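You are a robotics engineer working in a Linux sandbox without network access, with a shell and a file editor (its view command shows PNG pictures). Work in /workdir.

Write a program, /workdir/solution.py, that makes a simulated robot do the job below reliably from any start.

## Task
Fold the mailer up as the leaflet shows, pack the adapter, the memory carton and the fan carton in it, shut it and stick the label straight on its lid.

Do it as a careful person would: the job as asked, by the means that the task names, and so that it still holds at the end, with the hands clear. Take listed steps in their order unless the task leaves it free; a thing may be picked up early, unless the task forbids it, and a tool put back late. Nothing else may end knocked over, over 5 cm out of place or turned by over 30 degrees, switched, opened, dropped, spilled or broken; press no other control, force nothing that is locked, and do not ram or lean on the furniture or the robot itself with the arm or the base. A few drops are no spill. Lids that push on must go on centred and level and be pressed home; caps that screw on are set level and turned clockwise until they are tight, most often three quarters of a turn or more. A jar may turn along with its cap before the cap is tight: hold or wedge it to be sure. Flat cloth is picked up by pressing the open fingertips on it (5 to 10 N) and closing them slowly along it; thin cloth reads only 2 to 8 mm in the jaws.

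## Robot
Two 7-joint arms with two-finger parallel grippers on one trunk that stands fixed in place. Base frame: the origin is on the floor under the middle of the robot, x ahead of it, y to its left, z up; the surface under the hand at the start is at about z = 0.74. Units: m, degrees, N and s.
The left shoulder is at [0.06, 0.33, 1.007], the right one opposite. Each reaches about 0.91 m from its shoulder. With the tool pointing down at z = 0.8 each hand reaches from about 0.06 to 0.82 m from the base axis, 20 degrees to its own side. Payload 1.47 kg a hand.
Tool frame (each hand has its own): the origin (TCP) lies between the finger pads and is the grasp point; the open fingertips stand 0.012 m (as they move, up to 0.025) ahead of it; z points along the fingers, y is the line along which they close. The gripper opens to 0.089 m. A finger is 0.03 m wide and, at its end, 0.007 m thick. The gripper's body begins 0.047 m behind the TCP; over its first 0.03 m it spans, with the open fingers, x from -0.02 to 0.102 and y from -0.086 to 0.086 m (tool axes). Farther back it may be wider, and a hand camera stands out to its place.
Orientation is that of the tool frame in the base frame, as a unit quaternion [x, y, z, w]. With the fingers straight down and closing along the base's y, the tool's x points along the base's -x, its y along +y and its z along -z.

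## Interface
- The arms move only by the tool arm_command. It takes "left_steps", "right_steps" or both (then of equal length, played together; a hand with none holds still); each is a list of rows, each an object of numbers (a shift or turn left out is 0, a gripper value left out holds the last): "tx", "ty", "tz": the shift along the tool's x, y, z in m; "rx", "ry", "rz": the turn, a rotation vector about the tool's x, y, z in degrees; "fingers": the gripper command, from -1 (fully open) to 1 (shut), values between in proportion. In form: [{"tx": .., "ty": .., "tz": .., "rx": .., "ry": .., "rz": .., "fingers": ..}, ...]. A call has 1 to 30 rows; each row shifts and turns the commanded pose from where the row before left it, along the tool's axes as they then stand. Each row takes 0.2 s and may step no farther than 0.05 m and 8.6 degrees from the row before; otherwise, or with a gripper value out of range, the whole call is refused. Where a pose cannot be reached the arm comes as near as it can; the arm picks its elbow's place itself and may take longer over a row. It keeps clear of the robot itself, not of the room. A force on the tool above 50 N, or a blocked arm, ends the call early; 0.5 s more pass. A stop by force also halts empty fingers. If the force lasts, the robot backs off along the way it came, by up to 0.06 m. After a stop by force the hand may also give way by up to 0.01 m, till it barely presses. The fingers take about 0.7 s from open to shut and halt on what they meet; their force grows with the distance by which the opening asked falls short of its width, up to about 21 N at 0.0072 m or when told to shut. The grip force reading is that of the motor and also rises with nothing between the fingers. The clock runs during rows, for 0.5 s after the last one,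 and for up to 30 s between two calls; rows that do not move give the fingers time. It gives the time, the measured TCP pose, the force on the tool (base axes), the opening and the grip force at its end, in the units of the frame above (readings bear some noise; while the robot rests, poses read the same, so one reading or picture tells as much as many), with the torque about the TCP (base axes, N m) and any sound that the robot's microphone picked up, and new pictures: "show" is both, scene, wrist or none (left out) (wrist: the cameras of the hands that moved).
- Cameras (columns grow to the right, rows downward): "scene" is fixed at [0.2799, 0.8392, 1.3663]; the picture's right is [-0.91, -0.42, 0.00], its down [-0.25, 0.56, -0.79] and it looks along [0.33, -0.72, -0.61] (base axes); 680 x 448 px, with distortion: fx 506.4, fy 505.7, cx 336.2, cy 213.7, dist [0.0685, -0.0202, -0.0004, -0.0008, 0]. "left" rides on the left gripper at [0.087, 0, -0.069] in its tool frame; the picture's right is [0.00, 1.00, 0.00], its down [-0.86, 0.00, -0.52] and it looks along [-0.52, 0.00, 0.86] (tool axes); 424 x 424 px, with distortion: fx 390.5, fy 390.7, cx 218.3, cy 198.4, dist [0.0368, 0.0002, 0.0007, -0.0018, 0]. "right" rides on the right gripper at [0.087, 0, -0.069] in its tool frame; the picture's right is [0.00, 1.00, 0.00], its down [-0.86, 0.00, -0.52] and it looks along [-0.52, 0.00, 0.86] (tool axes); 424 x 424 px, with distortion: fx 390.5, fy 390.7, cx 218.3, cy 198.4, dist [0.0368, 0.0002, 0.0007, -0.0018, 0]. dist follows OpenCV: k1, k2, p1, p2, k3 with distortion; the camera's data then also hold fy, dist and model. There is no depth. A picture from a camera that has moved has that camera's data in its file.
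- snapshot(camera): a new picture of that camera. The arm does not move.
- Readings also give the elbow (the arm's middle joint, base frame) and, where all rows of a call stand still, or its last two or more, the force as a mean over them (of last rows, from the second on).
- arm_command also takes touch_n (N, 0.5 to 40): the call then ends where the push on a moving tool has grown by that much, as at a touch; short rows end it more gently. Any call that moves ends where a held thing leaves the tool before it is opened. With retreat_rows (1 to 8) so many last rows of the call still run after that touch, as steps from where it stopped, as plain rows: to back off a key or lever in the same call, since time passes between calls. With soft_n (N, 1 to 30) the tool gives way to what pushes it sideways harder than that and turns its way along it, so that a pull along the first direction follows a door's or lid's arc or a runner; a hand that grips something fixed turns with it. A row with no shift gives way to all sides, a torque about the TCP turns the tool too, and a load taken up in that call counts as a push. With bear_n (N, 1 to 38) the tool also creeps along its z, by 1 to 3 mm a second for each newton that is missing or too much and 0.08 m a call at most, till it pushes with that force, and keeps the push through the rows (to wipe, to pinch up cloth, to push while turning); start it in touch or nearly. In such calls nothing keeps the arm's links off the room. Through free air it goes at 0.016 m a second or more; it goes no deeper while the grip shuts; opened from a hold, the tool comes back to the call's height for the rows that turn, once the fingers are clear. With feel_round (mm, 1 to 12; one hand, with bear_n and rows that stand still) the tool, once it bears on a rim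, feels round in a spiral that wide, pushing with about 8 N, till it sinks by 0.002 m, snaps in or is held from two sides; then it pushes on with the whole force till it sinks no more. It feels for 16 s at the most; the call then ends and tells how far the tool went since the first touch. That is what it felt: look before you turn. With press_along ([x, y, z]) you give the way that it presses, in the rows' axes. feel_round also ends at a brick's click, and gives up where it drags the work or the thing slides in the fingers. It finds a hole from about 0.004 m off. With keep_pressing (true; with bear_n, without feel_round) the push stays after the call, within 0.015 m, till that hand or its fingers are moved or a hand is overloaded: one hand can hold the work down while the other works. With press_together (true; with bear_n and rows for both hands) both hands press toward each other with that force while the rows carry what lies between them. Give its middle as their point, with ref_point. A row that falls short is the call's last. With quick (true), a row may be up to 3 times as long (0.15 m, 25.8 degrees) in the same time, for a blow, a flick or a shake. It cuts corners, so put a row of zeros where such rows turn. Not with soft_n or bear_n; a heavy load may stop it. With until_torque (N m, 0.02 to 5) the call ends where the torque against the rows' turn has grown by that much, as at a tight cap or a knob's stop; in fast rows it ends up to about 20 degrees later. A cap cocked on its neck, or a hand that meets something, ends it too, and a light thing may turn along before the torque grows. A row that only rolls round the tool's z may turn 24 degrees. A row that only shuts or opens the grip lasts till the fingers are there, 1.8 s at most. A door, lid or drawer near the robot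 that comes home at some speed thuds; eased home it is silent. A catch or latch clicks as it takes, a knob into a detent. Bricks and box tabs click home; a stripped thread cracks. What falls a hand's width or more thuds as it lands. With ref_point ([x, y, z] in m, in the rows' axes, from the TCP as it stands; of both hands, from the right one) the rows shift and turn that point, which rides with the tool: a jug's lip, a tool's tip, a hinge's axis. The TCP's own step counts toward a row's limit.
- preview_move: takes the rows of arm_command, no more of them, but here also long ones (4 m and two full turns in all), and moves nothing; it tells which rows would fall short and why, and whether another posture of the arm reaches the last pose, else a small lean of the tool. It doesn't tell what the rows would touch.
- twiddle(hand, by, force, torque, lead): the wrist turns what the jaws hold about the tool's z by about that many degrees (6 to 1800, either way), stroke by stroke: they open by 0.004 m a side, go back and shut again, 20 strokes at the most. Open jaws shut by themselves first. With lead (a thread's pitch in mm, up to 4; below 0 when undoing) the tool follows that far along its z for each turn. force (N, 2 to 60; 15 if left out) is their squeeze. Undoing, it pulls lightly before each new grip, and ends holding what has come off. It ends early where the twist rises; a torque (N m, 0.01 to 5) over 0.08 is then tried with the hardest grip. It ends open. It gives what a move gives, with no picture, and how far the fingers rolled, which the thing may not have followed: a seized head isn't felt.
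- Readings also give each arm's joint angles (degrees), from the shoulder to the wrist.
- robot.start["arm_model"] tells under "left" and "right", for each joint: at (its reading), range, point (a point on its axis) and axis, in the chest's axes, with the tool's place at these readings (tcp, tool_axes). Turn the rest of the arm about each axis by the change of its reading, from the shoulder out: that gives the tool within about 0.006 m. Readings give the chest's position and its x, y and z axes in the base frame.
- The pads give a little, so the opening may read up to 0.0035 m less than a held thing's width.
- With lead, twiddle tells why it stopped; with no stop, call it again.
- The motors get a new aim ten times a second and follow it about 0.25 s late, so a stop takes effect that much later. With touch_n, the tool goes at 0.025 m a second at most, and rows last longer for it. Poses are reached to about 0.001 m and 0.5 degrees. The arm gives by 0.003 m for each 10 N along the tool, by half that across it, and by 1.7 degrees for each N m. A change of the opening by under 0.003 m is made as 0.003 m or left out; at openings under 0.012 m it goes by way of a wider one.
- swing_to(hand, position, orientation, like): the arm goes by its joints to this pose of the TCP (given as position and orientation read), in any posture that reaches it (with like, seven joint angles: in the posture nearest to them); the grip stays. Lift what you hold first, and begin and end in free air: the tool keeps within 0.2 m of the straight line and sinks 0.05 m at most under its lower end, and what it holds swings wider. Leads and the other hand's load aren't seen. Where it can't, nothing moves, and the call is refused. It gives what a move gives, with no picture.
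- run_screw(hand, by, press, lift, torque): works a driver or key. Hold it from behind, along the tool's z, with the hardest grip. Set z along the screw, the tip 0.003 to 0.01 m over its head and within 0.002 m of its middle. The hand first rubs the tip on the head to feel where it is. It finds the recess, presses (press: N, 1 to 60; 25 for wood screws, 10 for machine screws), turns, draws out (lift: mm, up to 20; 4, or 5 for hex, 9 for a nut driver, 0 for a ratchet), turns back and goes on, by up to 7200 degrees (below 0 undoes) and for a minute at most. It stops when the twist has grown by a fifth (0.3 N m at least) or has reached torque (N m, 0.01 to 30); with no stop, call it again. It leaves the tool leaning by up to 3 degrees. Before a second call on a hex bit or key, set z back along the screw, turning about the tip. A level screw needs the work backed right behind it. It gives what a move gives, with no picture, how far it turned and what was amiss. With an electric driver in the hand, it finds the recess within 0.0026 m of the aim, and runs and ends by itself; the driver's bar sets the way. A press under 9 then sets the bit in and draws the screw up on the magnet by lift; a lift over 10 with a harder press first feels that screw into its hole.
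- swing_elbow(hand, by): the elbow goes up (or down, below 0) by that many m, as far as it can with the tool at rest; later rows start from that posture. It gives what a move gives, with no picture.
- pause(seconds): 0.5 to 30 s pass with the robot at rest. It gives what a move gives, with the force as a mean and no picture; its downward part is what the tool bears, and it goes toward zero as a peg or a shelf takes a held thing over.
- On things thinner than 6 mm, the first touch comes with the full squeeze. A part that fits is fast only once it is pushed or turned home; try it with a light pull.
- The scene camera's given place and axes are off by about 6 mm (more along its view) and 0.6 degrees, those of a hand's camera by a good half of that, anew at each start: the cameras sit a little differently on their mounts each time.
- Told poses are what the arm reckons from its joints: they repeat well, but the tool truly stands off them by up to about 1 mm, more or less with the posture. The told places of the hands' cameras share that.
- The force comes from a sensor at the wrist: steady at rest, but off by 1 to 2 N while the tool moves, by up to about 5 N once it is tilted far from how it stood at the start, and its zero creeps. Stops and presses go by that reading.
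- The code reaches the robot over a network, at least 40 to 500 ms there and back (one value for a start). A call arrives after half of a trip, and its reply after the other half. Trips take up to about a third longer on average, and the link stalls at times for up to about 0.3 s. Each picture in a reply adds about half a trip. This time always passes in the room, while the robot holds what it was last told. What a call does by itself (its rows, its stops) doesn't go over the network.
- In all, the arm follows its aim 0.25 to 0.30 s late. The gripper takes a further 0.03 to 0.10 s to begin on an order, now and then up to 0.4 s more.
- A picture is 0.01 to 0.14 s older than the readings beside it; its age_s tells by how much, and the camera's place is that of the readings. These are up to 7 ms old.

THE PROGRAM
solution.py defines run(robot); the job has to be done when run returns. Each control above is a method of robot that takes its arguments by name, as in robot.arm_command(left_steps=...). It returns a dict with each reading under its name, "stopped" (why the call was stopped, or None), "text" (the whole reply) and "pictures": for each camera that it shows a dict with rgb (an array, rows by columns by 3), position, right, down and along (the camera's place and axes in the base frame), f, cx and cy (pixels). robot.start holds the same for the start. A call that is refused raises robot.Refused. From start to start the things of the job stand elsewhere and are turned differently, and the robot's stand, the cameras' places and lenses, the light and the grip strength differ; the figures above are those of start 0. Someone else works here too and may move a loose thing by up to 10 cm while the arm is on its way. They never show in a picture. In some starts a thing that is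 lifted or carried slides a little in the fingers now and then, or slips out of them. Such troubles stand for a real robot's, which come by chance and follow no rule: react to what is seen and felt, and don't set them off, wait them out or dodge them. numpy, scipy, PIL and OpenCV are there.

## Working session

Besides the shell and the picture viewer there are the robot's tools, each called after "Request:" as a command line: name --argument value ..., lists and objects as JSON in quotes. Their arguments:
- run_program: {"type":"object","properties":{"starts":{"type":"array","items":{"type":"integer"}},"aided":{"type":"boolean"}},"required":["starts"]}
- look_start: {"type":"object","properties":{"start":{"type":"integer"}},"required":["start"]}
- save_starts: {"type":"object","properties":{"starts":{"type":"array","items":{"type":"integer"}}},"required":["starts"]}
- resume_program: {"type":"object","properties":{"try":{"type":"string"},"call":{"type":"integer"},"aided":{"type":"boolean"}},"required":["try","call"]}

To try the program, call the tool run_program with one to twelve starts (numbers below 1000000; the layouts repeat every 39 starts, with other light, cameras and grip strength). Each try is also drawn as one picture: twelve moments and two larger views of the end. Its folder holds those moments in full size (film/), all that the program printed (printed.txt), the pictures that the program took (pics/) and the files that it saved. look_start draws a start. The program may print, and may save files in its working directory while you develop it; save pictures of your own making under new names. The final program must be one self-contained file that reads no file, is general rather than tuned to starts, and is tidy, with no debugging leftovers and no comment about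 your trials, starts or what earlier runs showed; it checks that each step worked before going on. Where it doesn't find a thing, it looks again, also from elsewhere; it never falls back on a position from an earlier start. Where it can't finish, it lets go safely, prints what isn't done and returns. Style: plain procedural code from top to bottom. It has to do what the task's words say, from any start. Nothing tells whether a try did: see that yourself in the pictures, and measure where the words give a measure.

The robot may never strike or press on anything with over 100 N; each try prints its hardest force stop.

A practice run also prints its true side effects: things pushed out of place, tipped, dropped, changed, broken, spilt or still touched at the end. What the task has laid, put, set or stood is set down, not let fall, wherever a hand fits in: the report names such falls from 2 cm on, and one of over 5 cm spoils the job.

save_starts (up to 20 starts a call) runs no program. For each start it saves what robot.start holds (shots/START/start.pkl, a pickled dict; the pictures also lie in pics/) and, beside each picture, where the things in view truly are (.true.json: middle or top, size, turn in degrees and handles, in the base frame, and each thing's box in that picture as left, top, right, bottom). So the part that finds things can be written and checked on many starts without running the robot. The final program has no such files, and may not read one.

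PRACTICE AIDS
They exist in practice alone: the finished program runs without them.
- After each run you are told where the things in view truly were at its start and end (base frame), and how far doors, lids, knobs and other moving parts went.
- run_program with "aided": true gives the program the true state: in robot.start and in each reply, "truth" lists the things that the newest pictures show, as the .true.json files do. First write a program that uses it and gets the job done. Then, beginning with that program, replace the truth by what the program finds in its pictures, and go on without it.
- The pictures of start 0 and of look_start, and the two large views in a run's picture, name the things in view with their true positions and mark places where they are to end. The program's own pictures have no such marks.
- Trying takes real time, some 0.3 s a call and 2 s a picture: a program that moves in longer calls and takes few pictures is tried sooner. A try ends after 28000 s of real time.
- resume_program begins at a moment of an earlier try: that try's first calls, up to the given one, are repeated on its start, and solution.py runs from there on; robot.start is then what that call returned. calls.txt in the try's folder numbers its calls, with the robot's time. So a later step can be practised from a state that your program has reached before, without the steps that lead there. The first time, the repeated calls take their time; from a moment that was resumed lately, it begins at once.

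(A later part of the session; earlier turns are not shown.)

Request:
run_program --starts '[70,63,95,77,85,59]'

```text
start 70: the program ran to its end; ended at 1163 s after 670 calls; force stops 0; side effects: none; picture: runs/095_start70/film.png
truly, at the start (base frame, m): mailer middle [0.534, -0.151, 0.741], turned -101.0 degrees; adapter middle [0.592, 0.186, 0.758], turned 63.0 degrees; mailer inside top [0.538, -0.151, 0.743], turned -101.0 degrees; fan carton middle [0.732, 0.114, 0.755], turned 63.0 degrees; label middle [0.665, -0.487, 0.815], turned -64.0 degrees; mailer right front ear middle [0.424, -0.247, 0.741], turned to -0.0 degrees (shut 90.0, open 0.0); mailer right outer wall middle [0.51, -0.273, 0.741], turned to -0.0 degrees (shut 90.0, open 0.0); mailer right wall top middle [0.503, -0.307, 0.741], turned to 0.0 degrees (shut 90.0, open 0.0); mailer right inner wall middle [0.497, -0.341, 0.741], turned to 0.0 degrees (shut 90.0, open 0.0); mailer front wall middle [0.446, -0.133, 0.741], turned to 0.0 degrees (shut 90.0, open 0.0); mailer right back ear middle [0.599, -0.282, 0.741], turned to 0.0 degrees (shut 90.0, open 0.0); mailer back wall middle [0.623, -0.168, 0.741], turned to -0.0 degrees (shut 90.0, open 0.0); mailer right lid wing middle [0.69, -0.289, 0.741], turned to 0.0 degrees (shut 90.0, open 0.0); mailer left front ear middle [0.469, -0.019, 0.741], turned to -0.0 degrees (shut 90.0, open 0.0); mailer left outer wall middle [0.558, -0.028, 0.741], turned to -0.0 degrees (shut 90.0, open 0.0); mailer lid middle [0.71, -0.185, 0.741], turned to -0.0 degrees (shut 90.0, open 0.0)
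truly, at the end (base frame, m): label middle [0.528, -0.065, 0.804], turned -89.0 degrees; mailer right wall top middle [0.53, -0.134, 0.805], turned to 88.8 degrees (shut 90.0, open 0.0); mailer left wall top middle [0.525, 0.047, 0.804], turned to 91.4 degrees (shut 90.0, open 0.0); mailer right outer wall middle [0.531, -0.137, 0.773], turned to 89.6 degrees (shut 90.0, open 0.0); mailer right lid wing middle [0.531, -0.123, 0.779], turned to 95.2 degrees (shut 90.0, open 0.0); mailer right inner wall middle [0.53, -0.13, 0.774], turned to 90.6 degrees (shut 90.0, open 0.0); mailer left outer wall middle [0.525, 0.05, 0.773], turned to 89.6 degrees (shut 90.0, open 0.0); mailer left lid wing middle [0.527, 0.036, 0.779], turned to 96.2 degrees (shut 90.0, open 0.0); mailer left inner wall middle [0.526, 0.043, 0.773], turned to 87.9 degrees (shut 90.0, open 0.0); mailer lid middle [0.529, -0.043, 0.802], turned to 91.5 degrees (shut 90.0, open 0.0); mailer front wall middle [0.469, -0.045, 0.773], turned to 89.4 degrees (shut 90.0, open 0.0); mailer tuck flap middle [0.472, -0.045, 0.772], turned to 88.1 degrees (shut 90.0, open 0.0); grey work tray middle [0.665, 0.148, 0.744], turned 63.0 degrees; mailer back wall middle [0.587, -0.042, 0.773], turned to 90.8 degrees (shut 90.0, open 0.0); label feeder middle [0.697, -0.471, 0.777], turned -65.0 degrees
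truly, parts that move: mailer right front ear turns from 90 (shut) to 0 (open) degrees: -0 at the start, -1.5 to 154.5 on the way, 89.5 at the end; mailer right outer wall turns from 90 (shut) to 0 (open) degrees: -0 at the start, -0 to 90.4 on the way, 89.6 at the end; mailer right wall top turns from 90 (shut) to 0 (open) degrees: 0 at the start, 0 to 99.3 on the way, 88.8 at the end; mailer right inner wall turns from 90 (shut) to 0 (open) degrees: 0 at the start, 0 to 102.5 on the way, 90.6 at the end; mailer front wall turns from 90 (shut) to 0 (open) degrees: 0 at the start, 0 to 125.3 on the way, 89.4 at the end; mailer right back ear turns from 90 (shut) to 0 (open) degrees: 0 at the start, -70.8 to 159.7 on the way, 89.5 at the end; mailer back wall turns from 90 (shut) to 0 (open) degrees: -0 at the start, -0 to 160.3 on the way, 90.8 at the end; mailer right lid wing turns from 90 (shut) to 0 (open) degrees: 0 at the start, 0 to 166.3 on the way, 95.2 at the end
The mailer is folded, packed, shut and labelled.

start 63: the program ran to its end; ended at 1255 s after 671 calls; force stops 0; side effects: none; picture: runs/095_start63/film.png
truly, at the start (base frame, m): mailer middle [0.494, -0.141, 0.741], turned -111.0 degrees; adapter middle [0.443, 0.143, 0.758], turned 100.0 degrees; mailer inside top [0.498, -0.142, 0.743], turned -111.0 degrees; memory carton middle [0.517, 0.157, 0.754], turned 100.0 degrees; fan carton middle [0.597, 0.172, 0.755], turned 100.0 degrees; label middle [0.448, -0.503, 0.815], turned -100.0 degrees; grey work tray middle [0.523, 0.158, 0.744], turned 100.0 degrees; mailer left front ear middle [0.452, -0.001, 0.741], turned to -0.0 degrees (shut 90.0, open 0.0); mailer left inner wall middle [0.563, 0.041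, 0.741], turned to 0.0 degrees (shut 90.0, open 0.0); mailer left wall top middle [0.551, 0.009, 0.741], turned to 0.0 degrees (shut 90.0, open 0.0); mailer left outer wall middle [0.538, -0.024, 0.741], turned to -0.0 degrees (shut 90.0, open 0.0); mailer front wall middle [0.41, -0.109, 0.741], turned to 0.0 degrees (shut 90.0, open 0.0); mailer right outer wall middle [0.45, -0.258, 0.741], turned to -0.0 degrees (shut 90.0, open 0.0); mailer right wall top middle [0.437, -0.29, 0.741], turned to 0.0 degrees (shut 90.0, open 0.0); mailer right front ear middle [0.369, -0.218, 0.741], turned to -0.0 degrees (shut 90.0, open 0.0); mailer right inner wall middle [0.425, -0.322, 0.741], turned to 0.0 degrees (shut 90.0, open 0.0)
truly, at the end (base frame, m): label middle [0.518, -0.093, 0.804], turned -90.0 degrees; mailer right wall top middle [0.521, -0.162, 0.805], turned to 89.9 degrees (shut 90.0, open 0.0); mailer left wall top middle [0.52, 0.018, 0.805], turned to 83.7 degrees (shut 90.0, open 0.0); mailer right outer wall middle [0.521, -0.165, 0.773], turned to 89.6 degrees (shut 90.0, open 0.0); mailer right lid wing middle [0.522, -0.152, 0.779], turned to 94.5 degrees (shut 90.0, open 0.0); mailer right inner wall middle [0.521, -0.158, 0.774], turned to 89.5 degrees (shut 90.0, open 0.0); mailer left outer wall middle [0.52, 0.022, 0.773], turned to 89.6 degrees (shut 90.0, open 0.0); mailer left lid wing middle [0.521, 0.008, 0.779], turned to 95.6 degrees (shut 90.0, open 0.0); grey work tray middle [0.523, 0.158, 0.744], turned 100.0 degrees; mailer left inner wall middle [0.52, 0.015, 0.774], turned to 95.6 degrees (shut 90.0, open 0.0); label feeder middle [0.484, -0.51, 0.777], turned -100.0 degrees; mailer lid middle [0.521, -0.072, 0.802], turned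 to 91.5 degrees (shut 90.0, open 0.0); mailer front wall middle [0.461, -0.072, 0.773], turned to 89.4 degrees (shut 90.0, open 0.0); mailer tuck flap middle [0.464, -0.072, 0.772], turned to 88.1 degrees (shut 90.0, open 0.0); mailer back wall middle [0.579, -0.071, 0.773], turned to 90.8 degrees (shut 90.0, open 0.0)
truly, parts that move: mailer left front ear turns from 90 (shut) to 0 (open) degrees: -0 at the start, -1.5 to 154.5 on the way, 89.5 at the end; mailer left inner wall turns from 90 (shut) to 0 (open) degrees: 0 at the start, 0 to 109.8 on the way, 95.6 at the end; mailer left wall top turns from 90 (shut) to 0 (open) degrees: 0 at the start, -0.1 to 99.3 on the way, 83.7 at the end; mailer left outer wall turns from 90 (shut) to 0 (open) degrees: -0 at the start, -0.4 to 90.4 on the way, 89.6 at the end; mailer front wall turns from 90 (shut) to 0 (open) degrees: 0 at the start, 0 to 124.9 on the way, 89.4 at the end; mailer right outer wall turns from 90 (shut) to 0 (open) degrees: -0 at the start, -0 to 90.4 on the way, 89.6 at the end; mailer right wall top turns from 90 (shut) to 0 (open) degrees: 0 at the start, 0 to 99.3 on the way, 89.9 at the end; mailer right front ear turns from 90 (shut) to 0 (open) degrees: -0 at the start, -1.9 to 158.1 on the way, 89.5 at the end
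The mailer is folded, packed, shut and labelled.

start 95: the program ran to its end; ended at 1159 s after 618 calls; force stops 0; side effects: none; picture: runs/095_start95/film.png
truly, at the start (base frame, m): mailer middle [0.497, 0.292, 0.741], turned -82.0 degrees; adapter middle [0.611, 0.668, 0.758], turned -67.0 degrees; mailer inside top [0.501, 0.292, 0.743], turned -82.0 degrees; memory carton middle [0.541, 0.639, 0.754], turned -67.0 degrees; fan carton middle [0.466, 0.607, 0.755], turned -67.0 degrees; label middle [0.735, -0.006, 0.815], turned -54.0 degrees; mailer right front ear middle [0.425, 0.164, 0.741], turned to -0.0 degrees (shut 90.0, open 0.0); mailer left front ear middle [0.393, 0.394, 0.741], turned to -0.0 degrees (shut 90.0, open 0.0); mailer left inner wall middle [0.47, 0.484, 0.741], turned to 0.0 degrees (shut 90.0, open 0.0); mailer right inner wall middle [0.524, 0.099, 0.741], turned to 0.0 degrees (shut 90.0, open 0.0); mailer left wall top middle [0.475, 0.45, 0.741], turned to 0.0 degrees (shut 90.0, open 0.0); mailer right wall top middle [0.519, 0.133, 0.741], turned to 0.0 degrees (shut 90.0, open 0.0); mailer left outer wall middle [0.48, 0.416, 0.741], turned to -0.0 degrees (shut 90.0, open 0.0); mailer right outer wall middle [0.514, 0.168, 0.741], turned to -0.0 degrees (shut 90.0, open 0.0); mailer front wall middle [0.408, 0.279, 0.741], turned to 0.0 degrees (shut 90.0, open 0.0); mailer left back ear middle [0.569, 0.419, 0.741], turned to 0.0 degrees (shut 90.0, open 0.0)
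truly, at the end (base frame, m): label middle [0.555, 0.155, 0.804], turned -80.0 degrees; mailer right wall top middle [0.566, 0.088, 0.805], turned to 86.8 degrees (shut 90.0, open 0.0); mailer left wall top middle [0.534, 0.265, 0.804], turned to 93.0 degrees (shut 90.0, open 0.0); mailer right outer wall middle [0.567, 0.084, 0.773], turned to 89.6 degrees (shut 90.0, open 0.0); mailer right lid wing middle [0.565, 0.097, 0.779], turned to 93.9 degrees (shut 90.0, open 0.0); mailer right inner wall middle [0.565, 0.091, 0.774], turned to 92.5 degrees (shut 90.0, open 0.0); mailer left lid wing middle [0.536, 0.257, 0.779], turned to 91.1 degrees (shut 90.0, open 0.0); mailer left outer wall middle [0.533, 0.268, 0.773], turned to 89.6 degrees (shut 90.0, open 0.0); mailer left inner wall middle [0.534, 0.261, 0.773], turned to 86.4 degrees (shut 90.0, open 0.0); mailer lid middle [0.551, 0.176, 0.802], turned to 91.5 degrees (shut 90.0, open 0.0); mailer front wall middle [0.492, 0.166, 0.773], turned to 89.4 degrees (shut 90.0, open 0.0); label feeder middle [0.765, 0.016, 0.777], turned -54.0 degrees; mailer tuck flap middle [0.495, 0.166, 0.772], turned to 88.1 degrees (shut 90.0, open 0.0); mailer back wall middle [0.607, 0.187, 0.773], turned to 90.8 degrees (shut 90.0, open 0.0); grey work tray middle [0.535, 0.636, 0.744], turned -67.0 degrees; blue plug middle [0.74, -0.293, 0.744], turned 30.0 degrees
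truly, parts that move: mailer right front ear turns from 90 (shut) to 0 (open) degrees: -0 at the start, -1.5 to 155.7 on the way, 89.5 at the end; mailer left front ear turns from 90 (shut) to 0 (open) degrees: -0 at the start, -1.5 to 158 on the way, 89.5 at the end; mailer left inner wall turns from 90 (shut) to 0 (open) degrees: 0 at the start, 0 to 109.7 on the way, 86.4 at the end; mailer right inner wall turns from 90 (shut) to 0 (open) degrees: 0 at the start, 0 to 110.1 on the way, 92.5 at the end; mailer left wall top turns from 90 (shut) to 0 (open) degrees: 0 at the start, 0 to 99.4 on the way, 93 at the end; mailer right wall top turns from 90 (shut) to 0 (open) degrees: 0 at the start, -0.1 to 99.1 on the way, 86.8 at the end; mailer left outer wall turns from 90 (shut) to 0 (open) degrees: -0 at the start, -0.5 to 90.4 on the way, 89.6 at the end; mailer right outer wall turns from 90 (shut) to 0 (open) degrees: -0 at the start, -0 to 90.4 on the way, 89.6 at the end
The mailer is folded, packed, shut and labelled.

start 77: the program ran to its end; ended at 1172 s after 707 calls; force stops 0; side effects: none; picture: runs/095_start77/film.png
truly, at the start (base frame, m): mailer middle [0.506, 0.101, 0.741], turned -84.0 degrees; adapter middle [0.771, 0.321, 0.758], turned -97.0 degrees; mailer inside top [0.51, 0.102, 0.743], turned -84.0 degrees; memory carton middle [0.695, 0.33, 0.754], turned -97.0 degrees; fan carton middle [0.615, 0.339, 0.755], turned -97.0 degrees; label middle [0.563, -0.314, 0.815], turned -62.0 degrees; mailer left inner wall middle [0.487, 0.295, 0.741], turned to 0.0 degrees (shut 90.0, open 0.0); mailer left wall top middle [0.491, 0.261, 0.741], turned to 0.0 degrees (shut 90.0, open 0.0); mailer right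 inner wall middle [0.525, -0.092, 0.741], turned to 0.0 degrees (shut 90.0, open 0.0); mailer right wall top middle [0.522, -0.058, 0.741], turned to 0.0 degrees (shut 90.0, open 0.0); mailer right front ear middle [0.429, -0.023, 0.741], turned to -0.0 degrees (shut 90.0, open 0.0); mailer left outer wall middle [0.494, 0.226, 0.741], turned to -0.0 degrees (shut 90.0, open 0.0); mailer right outer wall middle [0.519, -0.023, 0.741], turned to -0.0 degrees (shut 90.0, open 0.0); mailer left front ear middle [0.406, 0.208, 0.741], turned to -0.0 degrees (shut 90.0, open 0.0); mailer left back ear middle [0.584, 0.226, 0.741], turned to 0.0 degrees (shut 90.0, open 0.0); grey work tray middle [0.689, 0.331, 0.744], turned -97.0 degrees
truly, at the end (base frame, m): label middle [0.52, 0.008, 0.804], turned -86.0 degrees; mailer right wall top middle [0.527, -0.061, 0.804], turned to 92.9 degrees (shut 90.0, open 0.0); label feeder middle [0.596, -0.297, 0.777], turned -62.0 degrees; mailer left wall top middle [0.515, 0.119, 0.804], turned to 92.6 degrees (shut 90.0, open 0.0); mailer right outer wall middle [0.527, -0.064, 0.773], turned to 89.6 degrees (shut 90.0, open 0.0); mailer right lid wing middle [0.527, -0.05, 0.779], turned to 95.0 degrees (shut 90.0, open 0.0); mailer right inner wall middle [0.527, -0.057, 0.773], turned to 86.4 degrees (shut 90.0, open 0.0); mailer left lid wing middle [0.517, 0.112, 0.779], turned to 89.0 degrees (shut 90.0, open 0.0); mailer left outer wall middle [0.515, 0.123, 0.773], turned to 89.6 degrees (shut 90.0, open 0.0); mailer left inner wall middle [0.515, 0.116, 0.773], turned to 86.8 degrees (shut 90.0, open 0.0); mailer lid middle [0.522, 0.029, 0.802], turned to 91.5 degrees (shut 90.0, open 0.0); mailer front wall middle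 [0.462, 0.025, 0.773], turned to 89.4 degrees (shut 90.0, open 0.0); mailer tuck flap middle [0.465, 0.026, 0.772], turned to 88.1 degrees (shut 90.0, open 0.0); mailer back wall middle [0.58, 0.033, 0.773], turned to 90.8 degrees (shut 90.0, open 0.0); grey work tray middle [0.689, 0.331, 0.744], turned -97.0 degrees; yellow plug middle [0.495, -0.525, 0.746], turned -2.0 degrees
truly, parts that move: mailer left inner wall turns from 90 (shut) to 0 (open) degrees: 0 at the start, -1.1 to 108.4 on the way, 86.8 at the end; mailer left wall top turns from 90 (shut) to 0 (open) degrees: 0 at the start, -0.1 to 99.4 on the way, 92.6 at the end; mailer right inner wall turns from 90 (shut) to 0 (open) degrees: 0 at the start, 0 to 100.4 on the way, 86.4 at the end; mailer right wall top turns from 90 (shut) to 0 (open) degrees: 0 at the start, -0.1 to 99.6 on the way, 92.9 at the end; mailer right front ear turns from 90 (shut) to 0 (open) degrees: -0 at the start, -1.5 to 157.9 on the way, 89.5 at the end; mailer left outer wall turns from 90 (shut) to 0 (open) degrees: -0 at the start, -0 to 90.4 on the way, 89.6 at the end; mailer right outer wall turns from 90 (shut) to 0 (open) degrees: -0 at the start, -0.2 to 90.4 on the way, 89.6 at the end; mailer left front ear turns from 90 (shut) to 0 (open) degrees: -0 at the start, -1.4 to 157.4 on the way, 89.5 at the end
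The mailer is folded, packed, shut and labelled.

start 85: the program ran to its end; ended at 1218 s after 738 calls; force stops 0; side effects: none; picture: runs/095_start85/film.png
truly, at the start (base frame, m): mailer middle [0.584, 0.012, 0.741], turned -89.0 degrees; adapter middle [0.697, 0.35, 0.758], turned 105.0 degrees; mailer inside top [0.588, 0.013, 0.743], turned -89.0 degrees; memory carton middle [0.77, 0.37, 0.754], turned 105.0 degrees; fan carton middle [0.848, 0.391, 0.755], turned 105.0 degrees; label middle [0.737, -0.265, 0.815], turned -72.0 degrees; mailer right front ear middle [0.496, -0.105, 0.741], turned to -0.0 degrees (shut 90.0, open 0.0); mailer right outer wall middle [0.585, -0.113, 0.741], turned to -0.0 degrees (shut 90.0, open 0.0); mailer right wall top middle [0.585, -0.147, 0.741], turned to 0.0 degrees (shut 90.0, open 0.0); mailer right inner wall middle [0.586, -0.182, 0.741], turned to 0.0 degrees (shut 90.0, open 0.0); mailer front wall middle [0.493, 0.011, 0.741], turned to -0.0 degrees (shut 90.0, open 0.0); mailer right back ear middle [0.674, -0.103, 0.741], turned to 0.0 degrees (shut 90.0, open 0.0); mailer left front ear middle [0.493, 0.128, 0.741], turned to -0.0 degrees (shut 90.0, open 0.0); mailer back wall middle [0.674, 0.013, 0.741], turned to -0.0 degrees (shut 90.0, open 0.0); mailer left outer wall middle [0.582, 0.137, 0.741], turned to -0.0 degrees (shut 90.0, open 0.0); mailer right lid wing middle [0.765, -0.091, 0.741], turned to 0.0 degrees (shut 90.0, open 0.0)
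truly, at the end (base frame, m): label middle [0.581, 0.005, 0.804], turned -88.0 degrees; mailer right wall top middle [0.584, -0.064, 0.805], turned to 83.1 degrees (shut 90.0, open 0.0); mailer left wall top middle [0.578, 0.116, 0.805], turned to 85.0 degrees (shut 90.0, open 0.0); mailer right outer wall middle [0.584, -0.068, 0.773], turned to 89.6 degrees (shut 90.0, open 0.0); mailer right lid wing middle [0.584, -0.054, 0.779], turned to 94.4 degrees (shut 90.0, open 0.0); mailer right inner wall middle [0.584, -0.06, 0.774], turned to 96.2 degrees (shut 90.0, open 0.0); mailer left lid wing middle [0.579, 0.108, 0.779], turned to 90.6 degrees (shut 90.0, open 0.0); mailer left outer wall middle [0.578, 0.119, 0.773], turned to 89.6 degrees (shut 90.0, open 0.0); mailer left inner wall middle [0.578, 0.112, 0.774], turned to 94.4 degrees (shut 90.0, open 0.0); mailer lid middle [0.582, 0.026, 0.802], turned to 91.5 degrees (shut 90.0, open 0.0); label feeder middle [0.772, -0.254, 0.777], turned -72.0 degrees; mailer front wall middle [0.522, 0.024, 0.773], turned to 89.4 degrees (shut 90.0, open 0.0); mailer tuck flap middle [0.525, 0.024, 0.772], turned to 88.1 degrees (shut 90.0, open 0.0); mailer back wall middle [0.639, 0.028, 0.773], turned to 90.8 degrees (shut 90.0, open 0.0); blue plug middle [0.525, -0.507, 0.744], turned 0.0 degrees; red plug middle [0.572, -0.507, 0.745], turned 0.0 degrees
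truly, parts that move: mailer right front ear turns from 90 (shut) to 0 (open) degrees: -0 at the start, -1.5 to 156.6 on the way, 89.5 at the end; mailer right outer wall turns from 90 (shut) to 0 (open) degrees: -0 at the start, -0 to 90.4 on the way, 89.6 at the end; mailer right wall top turns from 90 (shut) to 0 (open) degrees: 0 at the start, -0.1 to 99.3 on the way, 83.1 at the end; mailer right inner wall turns from 90 (shut) to 0 (open) degrees: 0 at the start, 0 to 109.7 on the way, 96.2 at the end; mailer front wall turns from 90 (shut) to 0 (open) degrees: -0 at the start, -0 to 125.4 on the way, 89.4 at the end; mailer right back ear turns from 90 (shut) to 0 (open) degrees: 0 at the start, -46.1 to 158.5 on the way, 89.5 at the end; mailer left front ear turns from 90 (shut) to 0 (open) degrees: -0 at the start, -1.5 to 155 on the way, 89.5 at the end; mailer back wall turns from 90 (shut) to 0 (open) degrees: -0 at the start, -0 to 153.8 on the way, 90.8 at the end
The mailer is folded, packed, shut and labelled.

start 59: the program ran to its end; ended at 1320 s after 735 calls; force stops 0; side effects: none; picture: runs/095_start59/film.png
truly, at the start (base frame, m): mailer middle [0.546, 0.196, 0.741], turned -60.0 degrees; adapter middle [0.583, 0.45, 0.758], turned 113.0 degrees; mailer inside top [0.55, 0.198, 0.743], turned -60.0 degrees; memory carton middle [0.653, 0.48, 0.754], turned 113.0 degrees; fan carton middle [0.727, 0.512, 0.755], turned 113.0 degrees; label middle [0.635, -0.223, 0.815], turned -58.0 degrees; mailer right front ear middle [0.527, 0.051, 0.741], turned to -0.0 degrees (shut 90.0, open 0.0); mailer front wall middle [0.468, 0.151, 0.741], turned to 0.0 degrees (shut 90.0, open 0.0); mailer right outer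 wall middle [0.609, 0.088, 0.741], turned to -0.0 degrees (shut 90.0, open 0.0); mailer left inner wall middle [0.45, 0.364, 0.741], turned to 0.0 degrees (shut 90.0, open 0.0); mailer right wall top middle [0.626, 0.057, 0.741], turned to 0.0 degrees (shut 90.0, open 0.0); mailer left wall top middle [0.467, 0.335, 0.741], turned to 0.0 degrees (shut 90.0, open 0.0); mailer right inner wall middle [0.643, 0.028, 0.741], turned to 0.0 degrees (shut 90.0, open 0.0); mailer left outer wall middle [0.484, 0.305, 0.741], turned to -0.0 degrees (shut 90.0, open 0.0); mailer left back ear middle [0.566, 0.341, 0.741], turned to 0.0 degrees (shut 90.0, open 0.0); mailer left front ear middle [0.411, 0.253, 0.741], turned to -0.0 degrees (shut 90.0, open 0.0)
truly, at the end (base frame, m): label middle [0.568, 0.043, 0.804], turned -87.0 degrees; mailer right wall top middle [0.572, -0.025, 0.805], turned to 85.0 degrees (shut 90.0, open 0.0); mailer left wall top middle [0.564, 0.155, 0.805], turned to 89.8 degrees (shut 90.0, open 0.0); label feeder middle [0.667, -0.204, 0.777], turned -59.0 degrees; mailer right outer wall middle [0.572, -0.029, 0.773], turned to 89.6 degrees (shut 90.0, open 0.0); mailer right lid wing middle [0.572, -0.015, 0.779], turned to 95.2 degrees (shut 90.0, open 0.0); mailer right inner wall middle [0.572, -0.022, 0.774], turned to 94.4 degrees (shut 90.0, open 0.0); mailer left lid wing middle [0.565, 0.146, 0.779], turned to 90.3 degrees (shut 90.0, open 0.0); mailer left outer wall middle [0.564, 0.158, 0.773], turned to 89.6 degrees (shut 90.0, open 0.0); mailer left inner wall middle [0.564, 0.151, 0.774], turned to 89.5 degrees (shut 90.0, open 0.0); mailer lid middle [0.569, 0.065, 0.802], turned to 91.5 degrees (shut 90.0, open 0.0);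 mailer front wall middle [0.509, 0.062, 0.773], turned to 89.4 degrees (shut 90.0, open 0.0); mailer tuck flap middle [0.512, 0.062, 0.772], turned to 88.1 degrees (shut 90.0, open 0.0); mailer back wall middle [0.626, 0.067, 0.773], turned to 90.8 degrees (shut 90.0, open 0.0); blue plug middle [0.564, -0.425, 0.744], turned 7.0 degrees; red plug middle [0.61, -0.42, 0.745], turned 7.0 degrees
truly, parts that move: mailer right front ear turns from 90 (shut) to 0 (open) degrees: -0 at the start, -1.5 to 156.6 on the way, 89.5 at the end; mailer front wall turns from 90 (shut) to 0 (open) degrees: 0 at the start, 0 to 125.2 on the way, 89.4 at the end; mailer right outer wall turns from 90 (shut) to 0 (open) degrees: -0 at the start, -0.1 to 90.4 on the way, 89.6 at the end; mailer left inner wall turns from 90 (shut) to 0 (open) degrees: 0 at the start, 0 to 109.8 on the way, 89.5 at the end; mailer right wall top turns from 90 (shut) to 0 (open) degrees: 0 at the start, -0.1 to 99.5 on the way, 85 at the end; mailer left wall top turns from 90 (shut) to 0 (open) degrees: 0 at the start, 0 to 99.5 on the way, 89.8 at the end; mailer right inner wall turns from 90 (shut) to 0 (open) degrees: 0 at the start, 0 to 109.6 on the way, 94.4 at the end; mailer left outer wall turns from 90 (shut) to 0 (open) degrees: -0 at the start, -0 to 90.4 on the way, 89.6 at the end
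The mailer is folded, packed, shut and labelled.
```

```bash
cd /workdir && ./lg 14 095 'TROUBLE|STOP|GAVE|SHORT|refused|label 1.00 \[.?.? |thud'
```

```text
--- 095_start59
TROUBLE c553 the label does not come off its feeder lay_label peel_label
TROUBLE c585 the label does not come off its feeder lay_label peel_label
TROUBLE c617 the label does not come off its feeder lay_label peel_label
--- 095_start63
TROUBLE c418 the fingers did not get round the fan carton pack_next bring 0.2/-0.2/100
--- 095_start70
TROUBLE c552 the label does not come off its feeder lay_label peel_label
--- 095_start77
TROUBLE c232 the tabs do not go into their slots fold_side roll_side 0.2/0.5/97 1.4/-0.1/99
TROUBLE c589 the label does not come off its feeder lay_label peel_label
--- 095_start85
 SHORT ['left hand out of reach, approached as far as the arm can: row 8 (row 8: the arm is stretched; short by 0.014 m and 5.0 degrees)'] [array([-152., -68., 140., 26., -127., -88., 102])]
TROUBLE c131 an arm fell short of its aim crease_walls path 0.8/-0.1/99 0.2/0.0/98
 SHORT ['left hand out of reach, approached as far as the arm can: row 1 (row 1: joint 6 at its end (1 is at the shoulder); short by 0.011 m and 0.0 degrees)'] [array([-152., -67., 134., 24., -122., -91., 102])]
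TROUBLE c413 a thing slipped out of the fingers pack_next bring path 0.2/0.1/90
--- 095_start95
```

```bash
cd /workdir && ls && wc -l src/*.py && cat src/f_label.py
```

```text
ed
kin.py
lg
lib0.py
lib1.py
mk
mockall
pics
r1.py
r2.py
r_survey.py
runs
shots
solution.py
src
src_bak3
src_bak4
start0
tools
v
  287 src/a_motion.py
  250 src/b_vision.py
  122 src/b_zlook.py
  300 src/c_fold.py
  143 src/d_pack.py
   63 src/dbg.py
   91 src/e_lid.py
  107 src/f_label.py
   62 src/g_run.py
 1425 total


LABEL_AT = vec(20, 0, 66)


def corner_pinch(corner, slant, camera):
    """The pose, from the middle of the flat label, of fingers that hold one of its front corners."""
    return vec(corner * (38 - slant / 10), -31 - 14 * abs(sin(slant)), 0), ori(rot(Z, corner * slant) @ Y, camera * X)


def peel_way(hold):
    """Poses, in the label's frame, that lead to the hold, and poses that peel the label off from its side."""
    def at(angle):
        return shifted(hinged(hold, -15 * Y, X, -angle), 75 * Z)

    side = np.sign(hold[0][0])
    lead_in = [shifted(at(20), by) for by in ([0, -30, 110], [0, -30, 3], [0, 0, -2])]
    peeled = hinged(at(3), vec(17 * side, 0, 75), Y, -12 * side)
    return lead_in, [at(20), at(12), at(3), peeled, shifted(peeled, 10 * Z)], [shifted(at(25), 120 * Z)]


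def lay_way(hold):
    """Poses that set the label's far edge on the lid and lower the rest, and poses that lead away."""
    R = rot(X, -25) @ hold[1]
    way = [(LABEL_AT + hinged(hold, 45 * Y, X, -a)[0], R) for a in span(60, 9, 4)]
    return [shifted(way[0], 60 * Z)] + way, [shifted(way[-1], by - 40 * R[:, 2]) for by in (5 * Z, vec(110, 0, 150))]


def choose_pinch(label):
    """The hold with which the right hand peels and lays the label most easily and keeps clear of the box."""
    def cost(corner, slant, camera):
        hold = corner_pinch(corner, slant, camera)
        way = [(placed(label, t), label[1] @ R) for t, R in sum(peel_way(hold), [])]
        arm = placed(way[5], np.array([(55, 0, -110)] + [(0, 0, -z) for z in range(60, 340, 20)]))
        gap = np.linalg.norm(np.maximum(0, abs(arm[:, :2]) - [96, 61]), axis=1).min()
        return posture_for(1, way + sum(lay_way(hold), []))[0] + max(corner * slant / 20, -corner * slant / 8) + max(0, (80 - gap) / 8) ** 2

    how = min(((corner, slant, camera) for corner in (1, -1) for slant in (0, -25, 25, 50) for camera in (1, -1)), key=lambda how: cost(*how))
    log('hold', how, '%.1f' % cost(*how))  #D
    return corner_pinch(*how)


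def peel_label():
    """Takes the label off its feeder with the right hand. Returns the hold."""
    label = to_work(*shifted(find_thing('label'), -75 * Z))
    hold = choose_pinch(label)
    lead_in, peel, lift = ([(placed(label, t), label[1] @ R) for t, R in way] for way in peel_way(hold))
    enter(1, lead_in + peel + lift + sum(lay_way(hold), []), 24, lead_in[0][0] + 60 * Z)
    path(1, lead_in, step=20)
    grip(1, 0)
    path(1, peel, step=3, turn=4)
    log('peeled', tip(1) - aim(1)[0], '%.1f' % width(1))  #D
    if np.linalg.norm(tip(1) - aim(1)[0]) > 3:
        raise Trouble('the label does not come off its feeder')
    path(1, lift, laden=True)
    return hold


def dab(s, x, y):
    """Presses on one spot of the label."""
    go(s, LABEL_AT + [x, y, 12], step=15)
    if not go(s, LABEL_AT + [x, y, -14], touch_n=5):
        raise Trouble('the fingers felt no lid under the label')
    go(s, aim(s)[0] + 14 * Z)


def lay_label():
    """Lays the label's far edge on the lid, and holds it there with the left hand while the right one draws away from the glue."""
    if 'label' in state['lifted']:
        return
    go(-1, vec(-330, 30, HIGH_UP), step=45)
    way, away = lay_way(peel_label())
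    try:
        confirm(-1)
    except Trouble:
        locate(hands=[-1])
    go(1, *way[0], step=20, laden=True)
    path(1, way, step=8)
    state['lifted'].add('label')
    t, R = LABEL_AT + 27 * Y, leaning(-1, 22, -8, Y)
    enter(-1, [(t - 70 * R[:, 2], R), (t, R)], 0, vec(-200, 60, HIGH_UP))
    dab(-1, -20, 30)
    dab(-1, 30, 30)
    press(-1, t, 11)
    go(1, aim(1)[0] + [0, 2, 5], opening=12)
    go(1, *away[0], step=2)
    withdraw(-1)
    park(-1)
    go(1, *away[1])


def smooth_label():
    """Presses the label down all over and checks that it lies straight."""
    R = leaning(1, 22, -8, Y)
    enter(1, [(LABEL_AT - 70 * R[:, 2], R), (LABEL_AT, R)], 0)
    for y in (30, 0, -30):
        for x in (-5, -25, -47, 15, 37):
            dab(1, x, y)
    park(1)
    check_creases({'lid': 76})
    pic, = look(1, [LABEL_AT + [0, -20, 300]], LABEL_AT)
    truth('end', 1, ('right',))  #D
    score, pose = fit_thing('stuck label', [pic], search_thing('stuck label', pic, placed(state['frame'], LABEL_AT), 40)[1])
    report_thing('label', score, pose, pic, 1)  #D
    park(1)
    if score < 0.7 or abs((yaw_of(to_work(*pose)[1]) + 90) % 180 - 90) > 5:
        raise Trouble('the label does not lie straight on the lid')
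```

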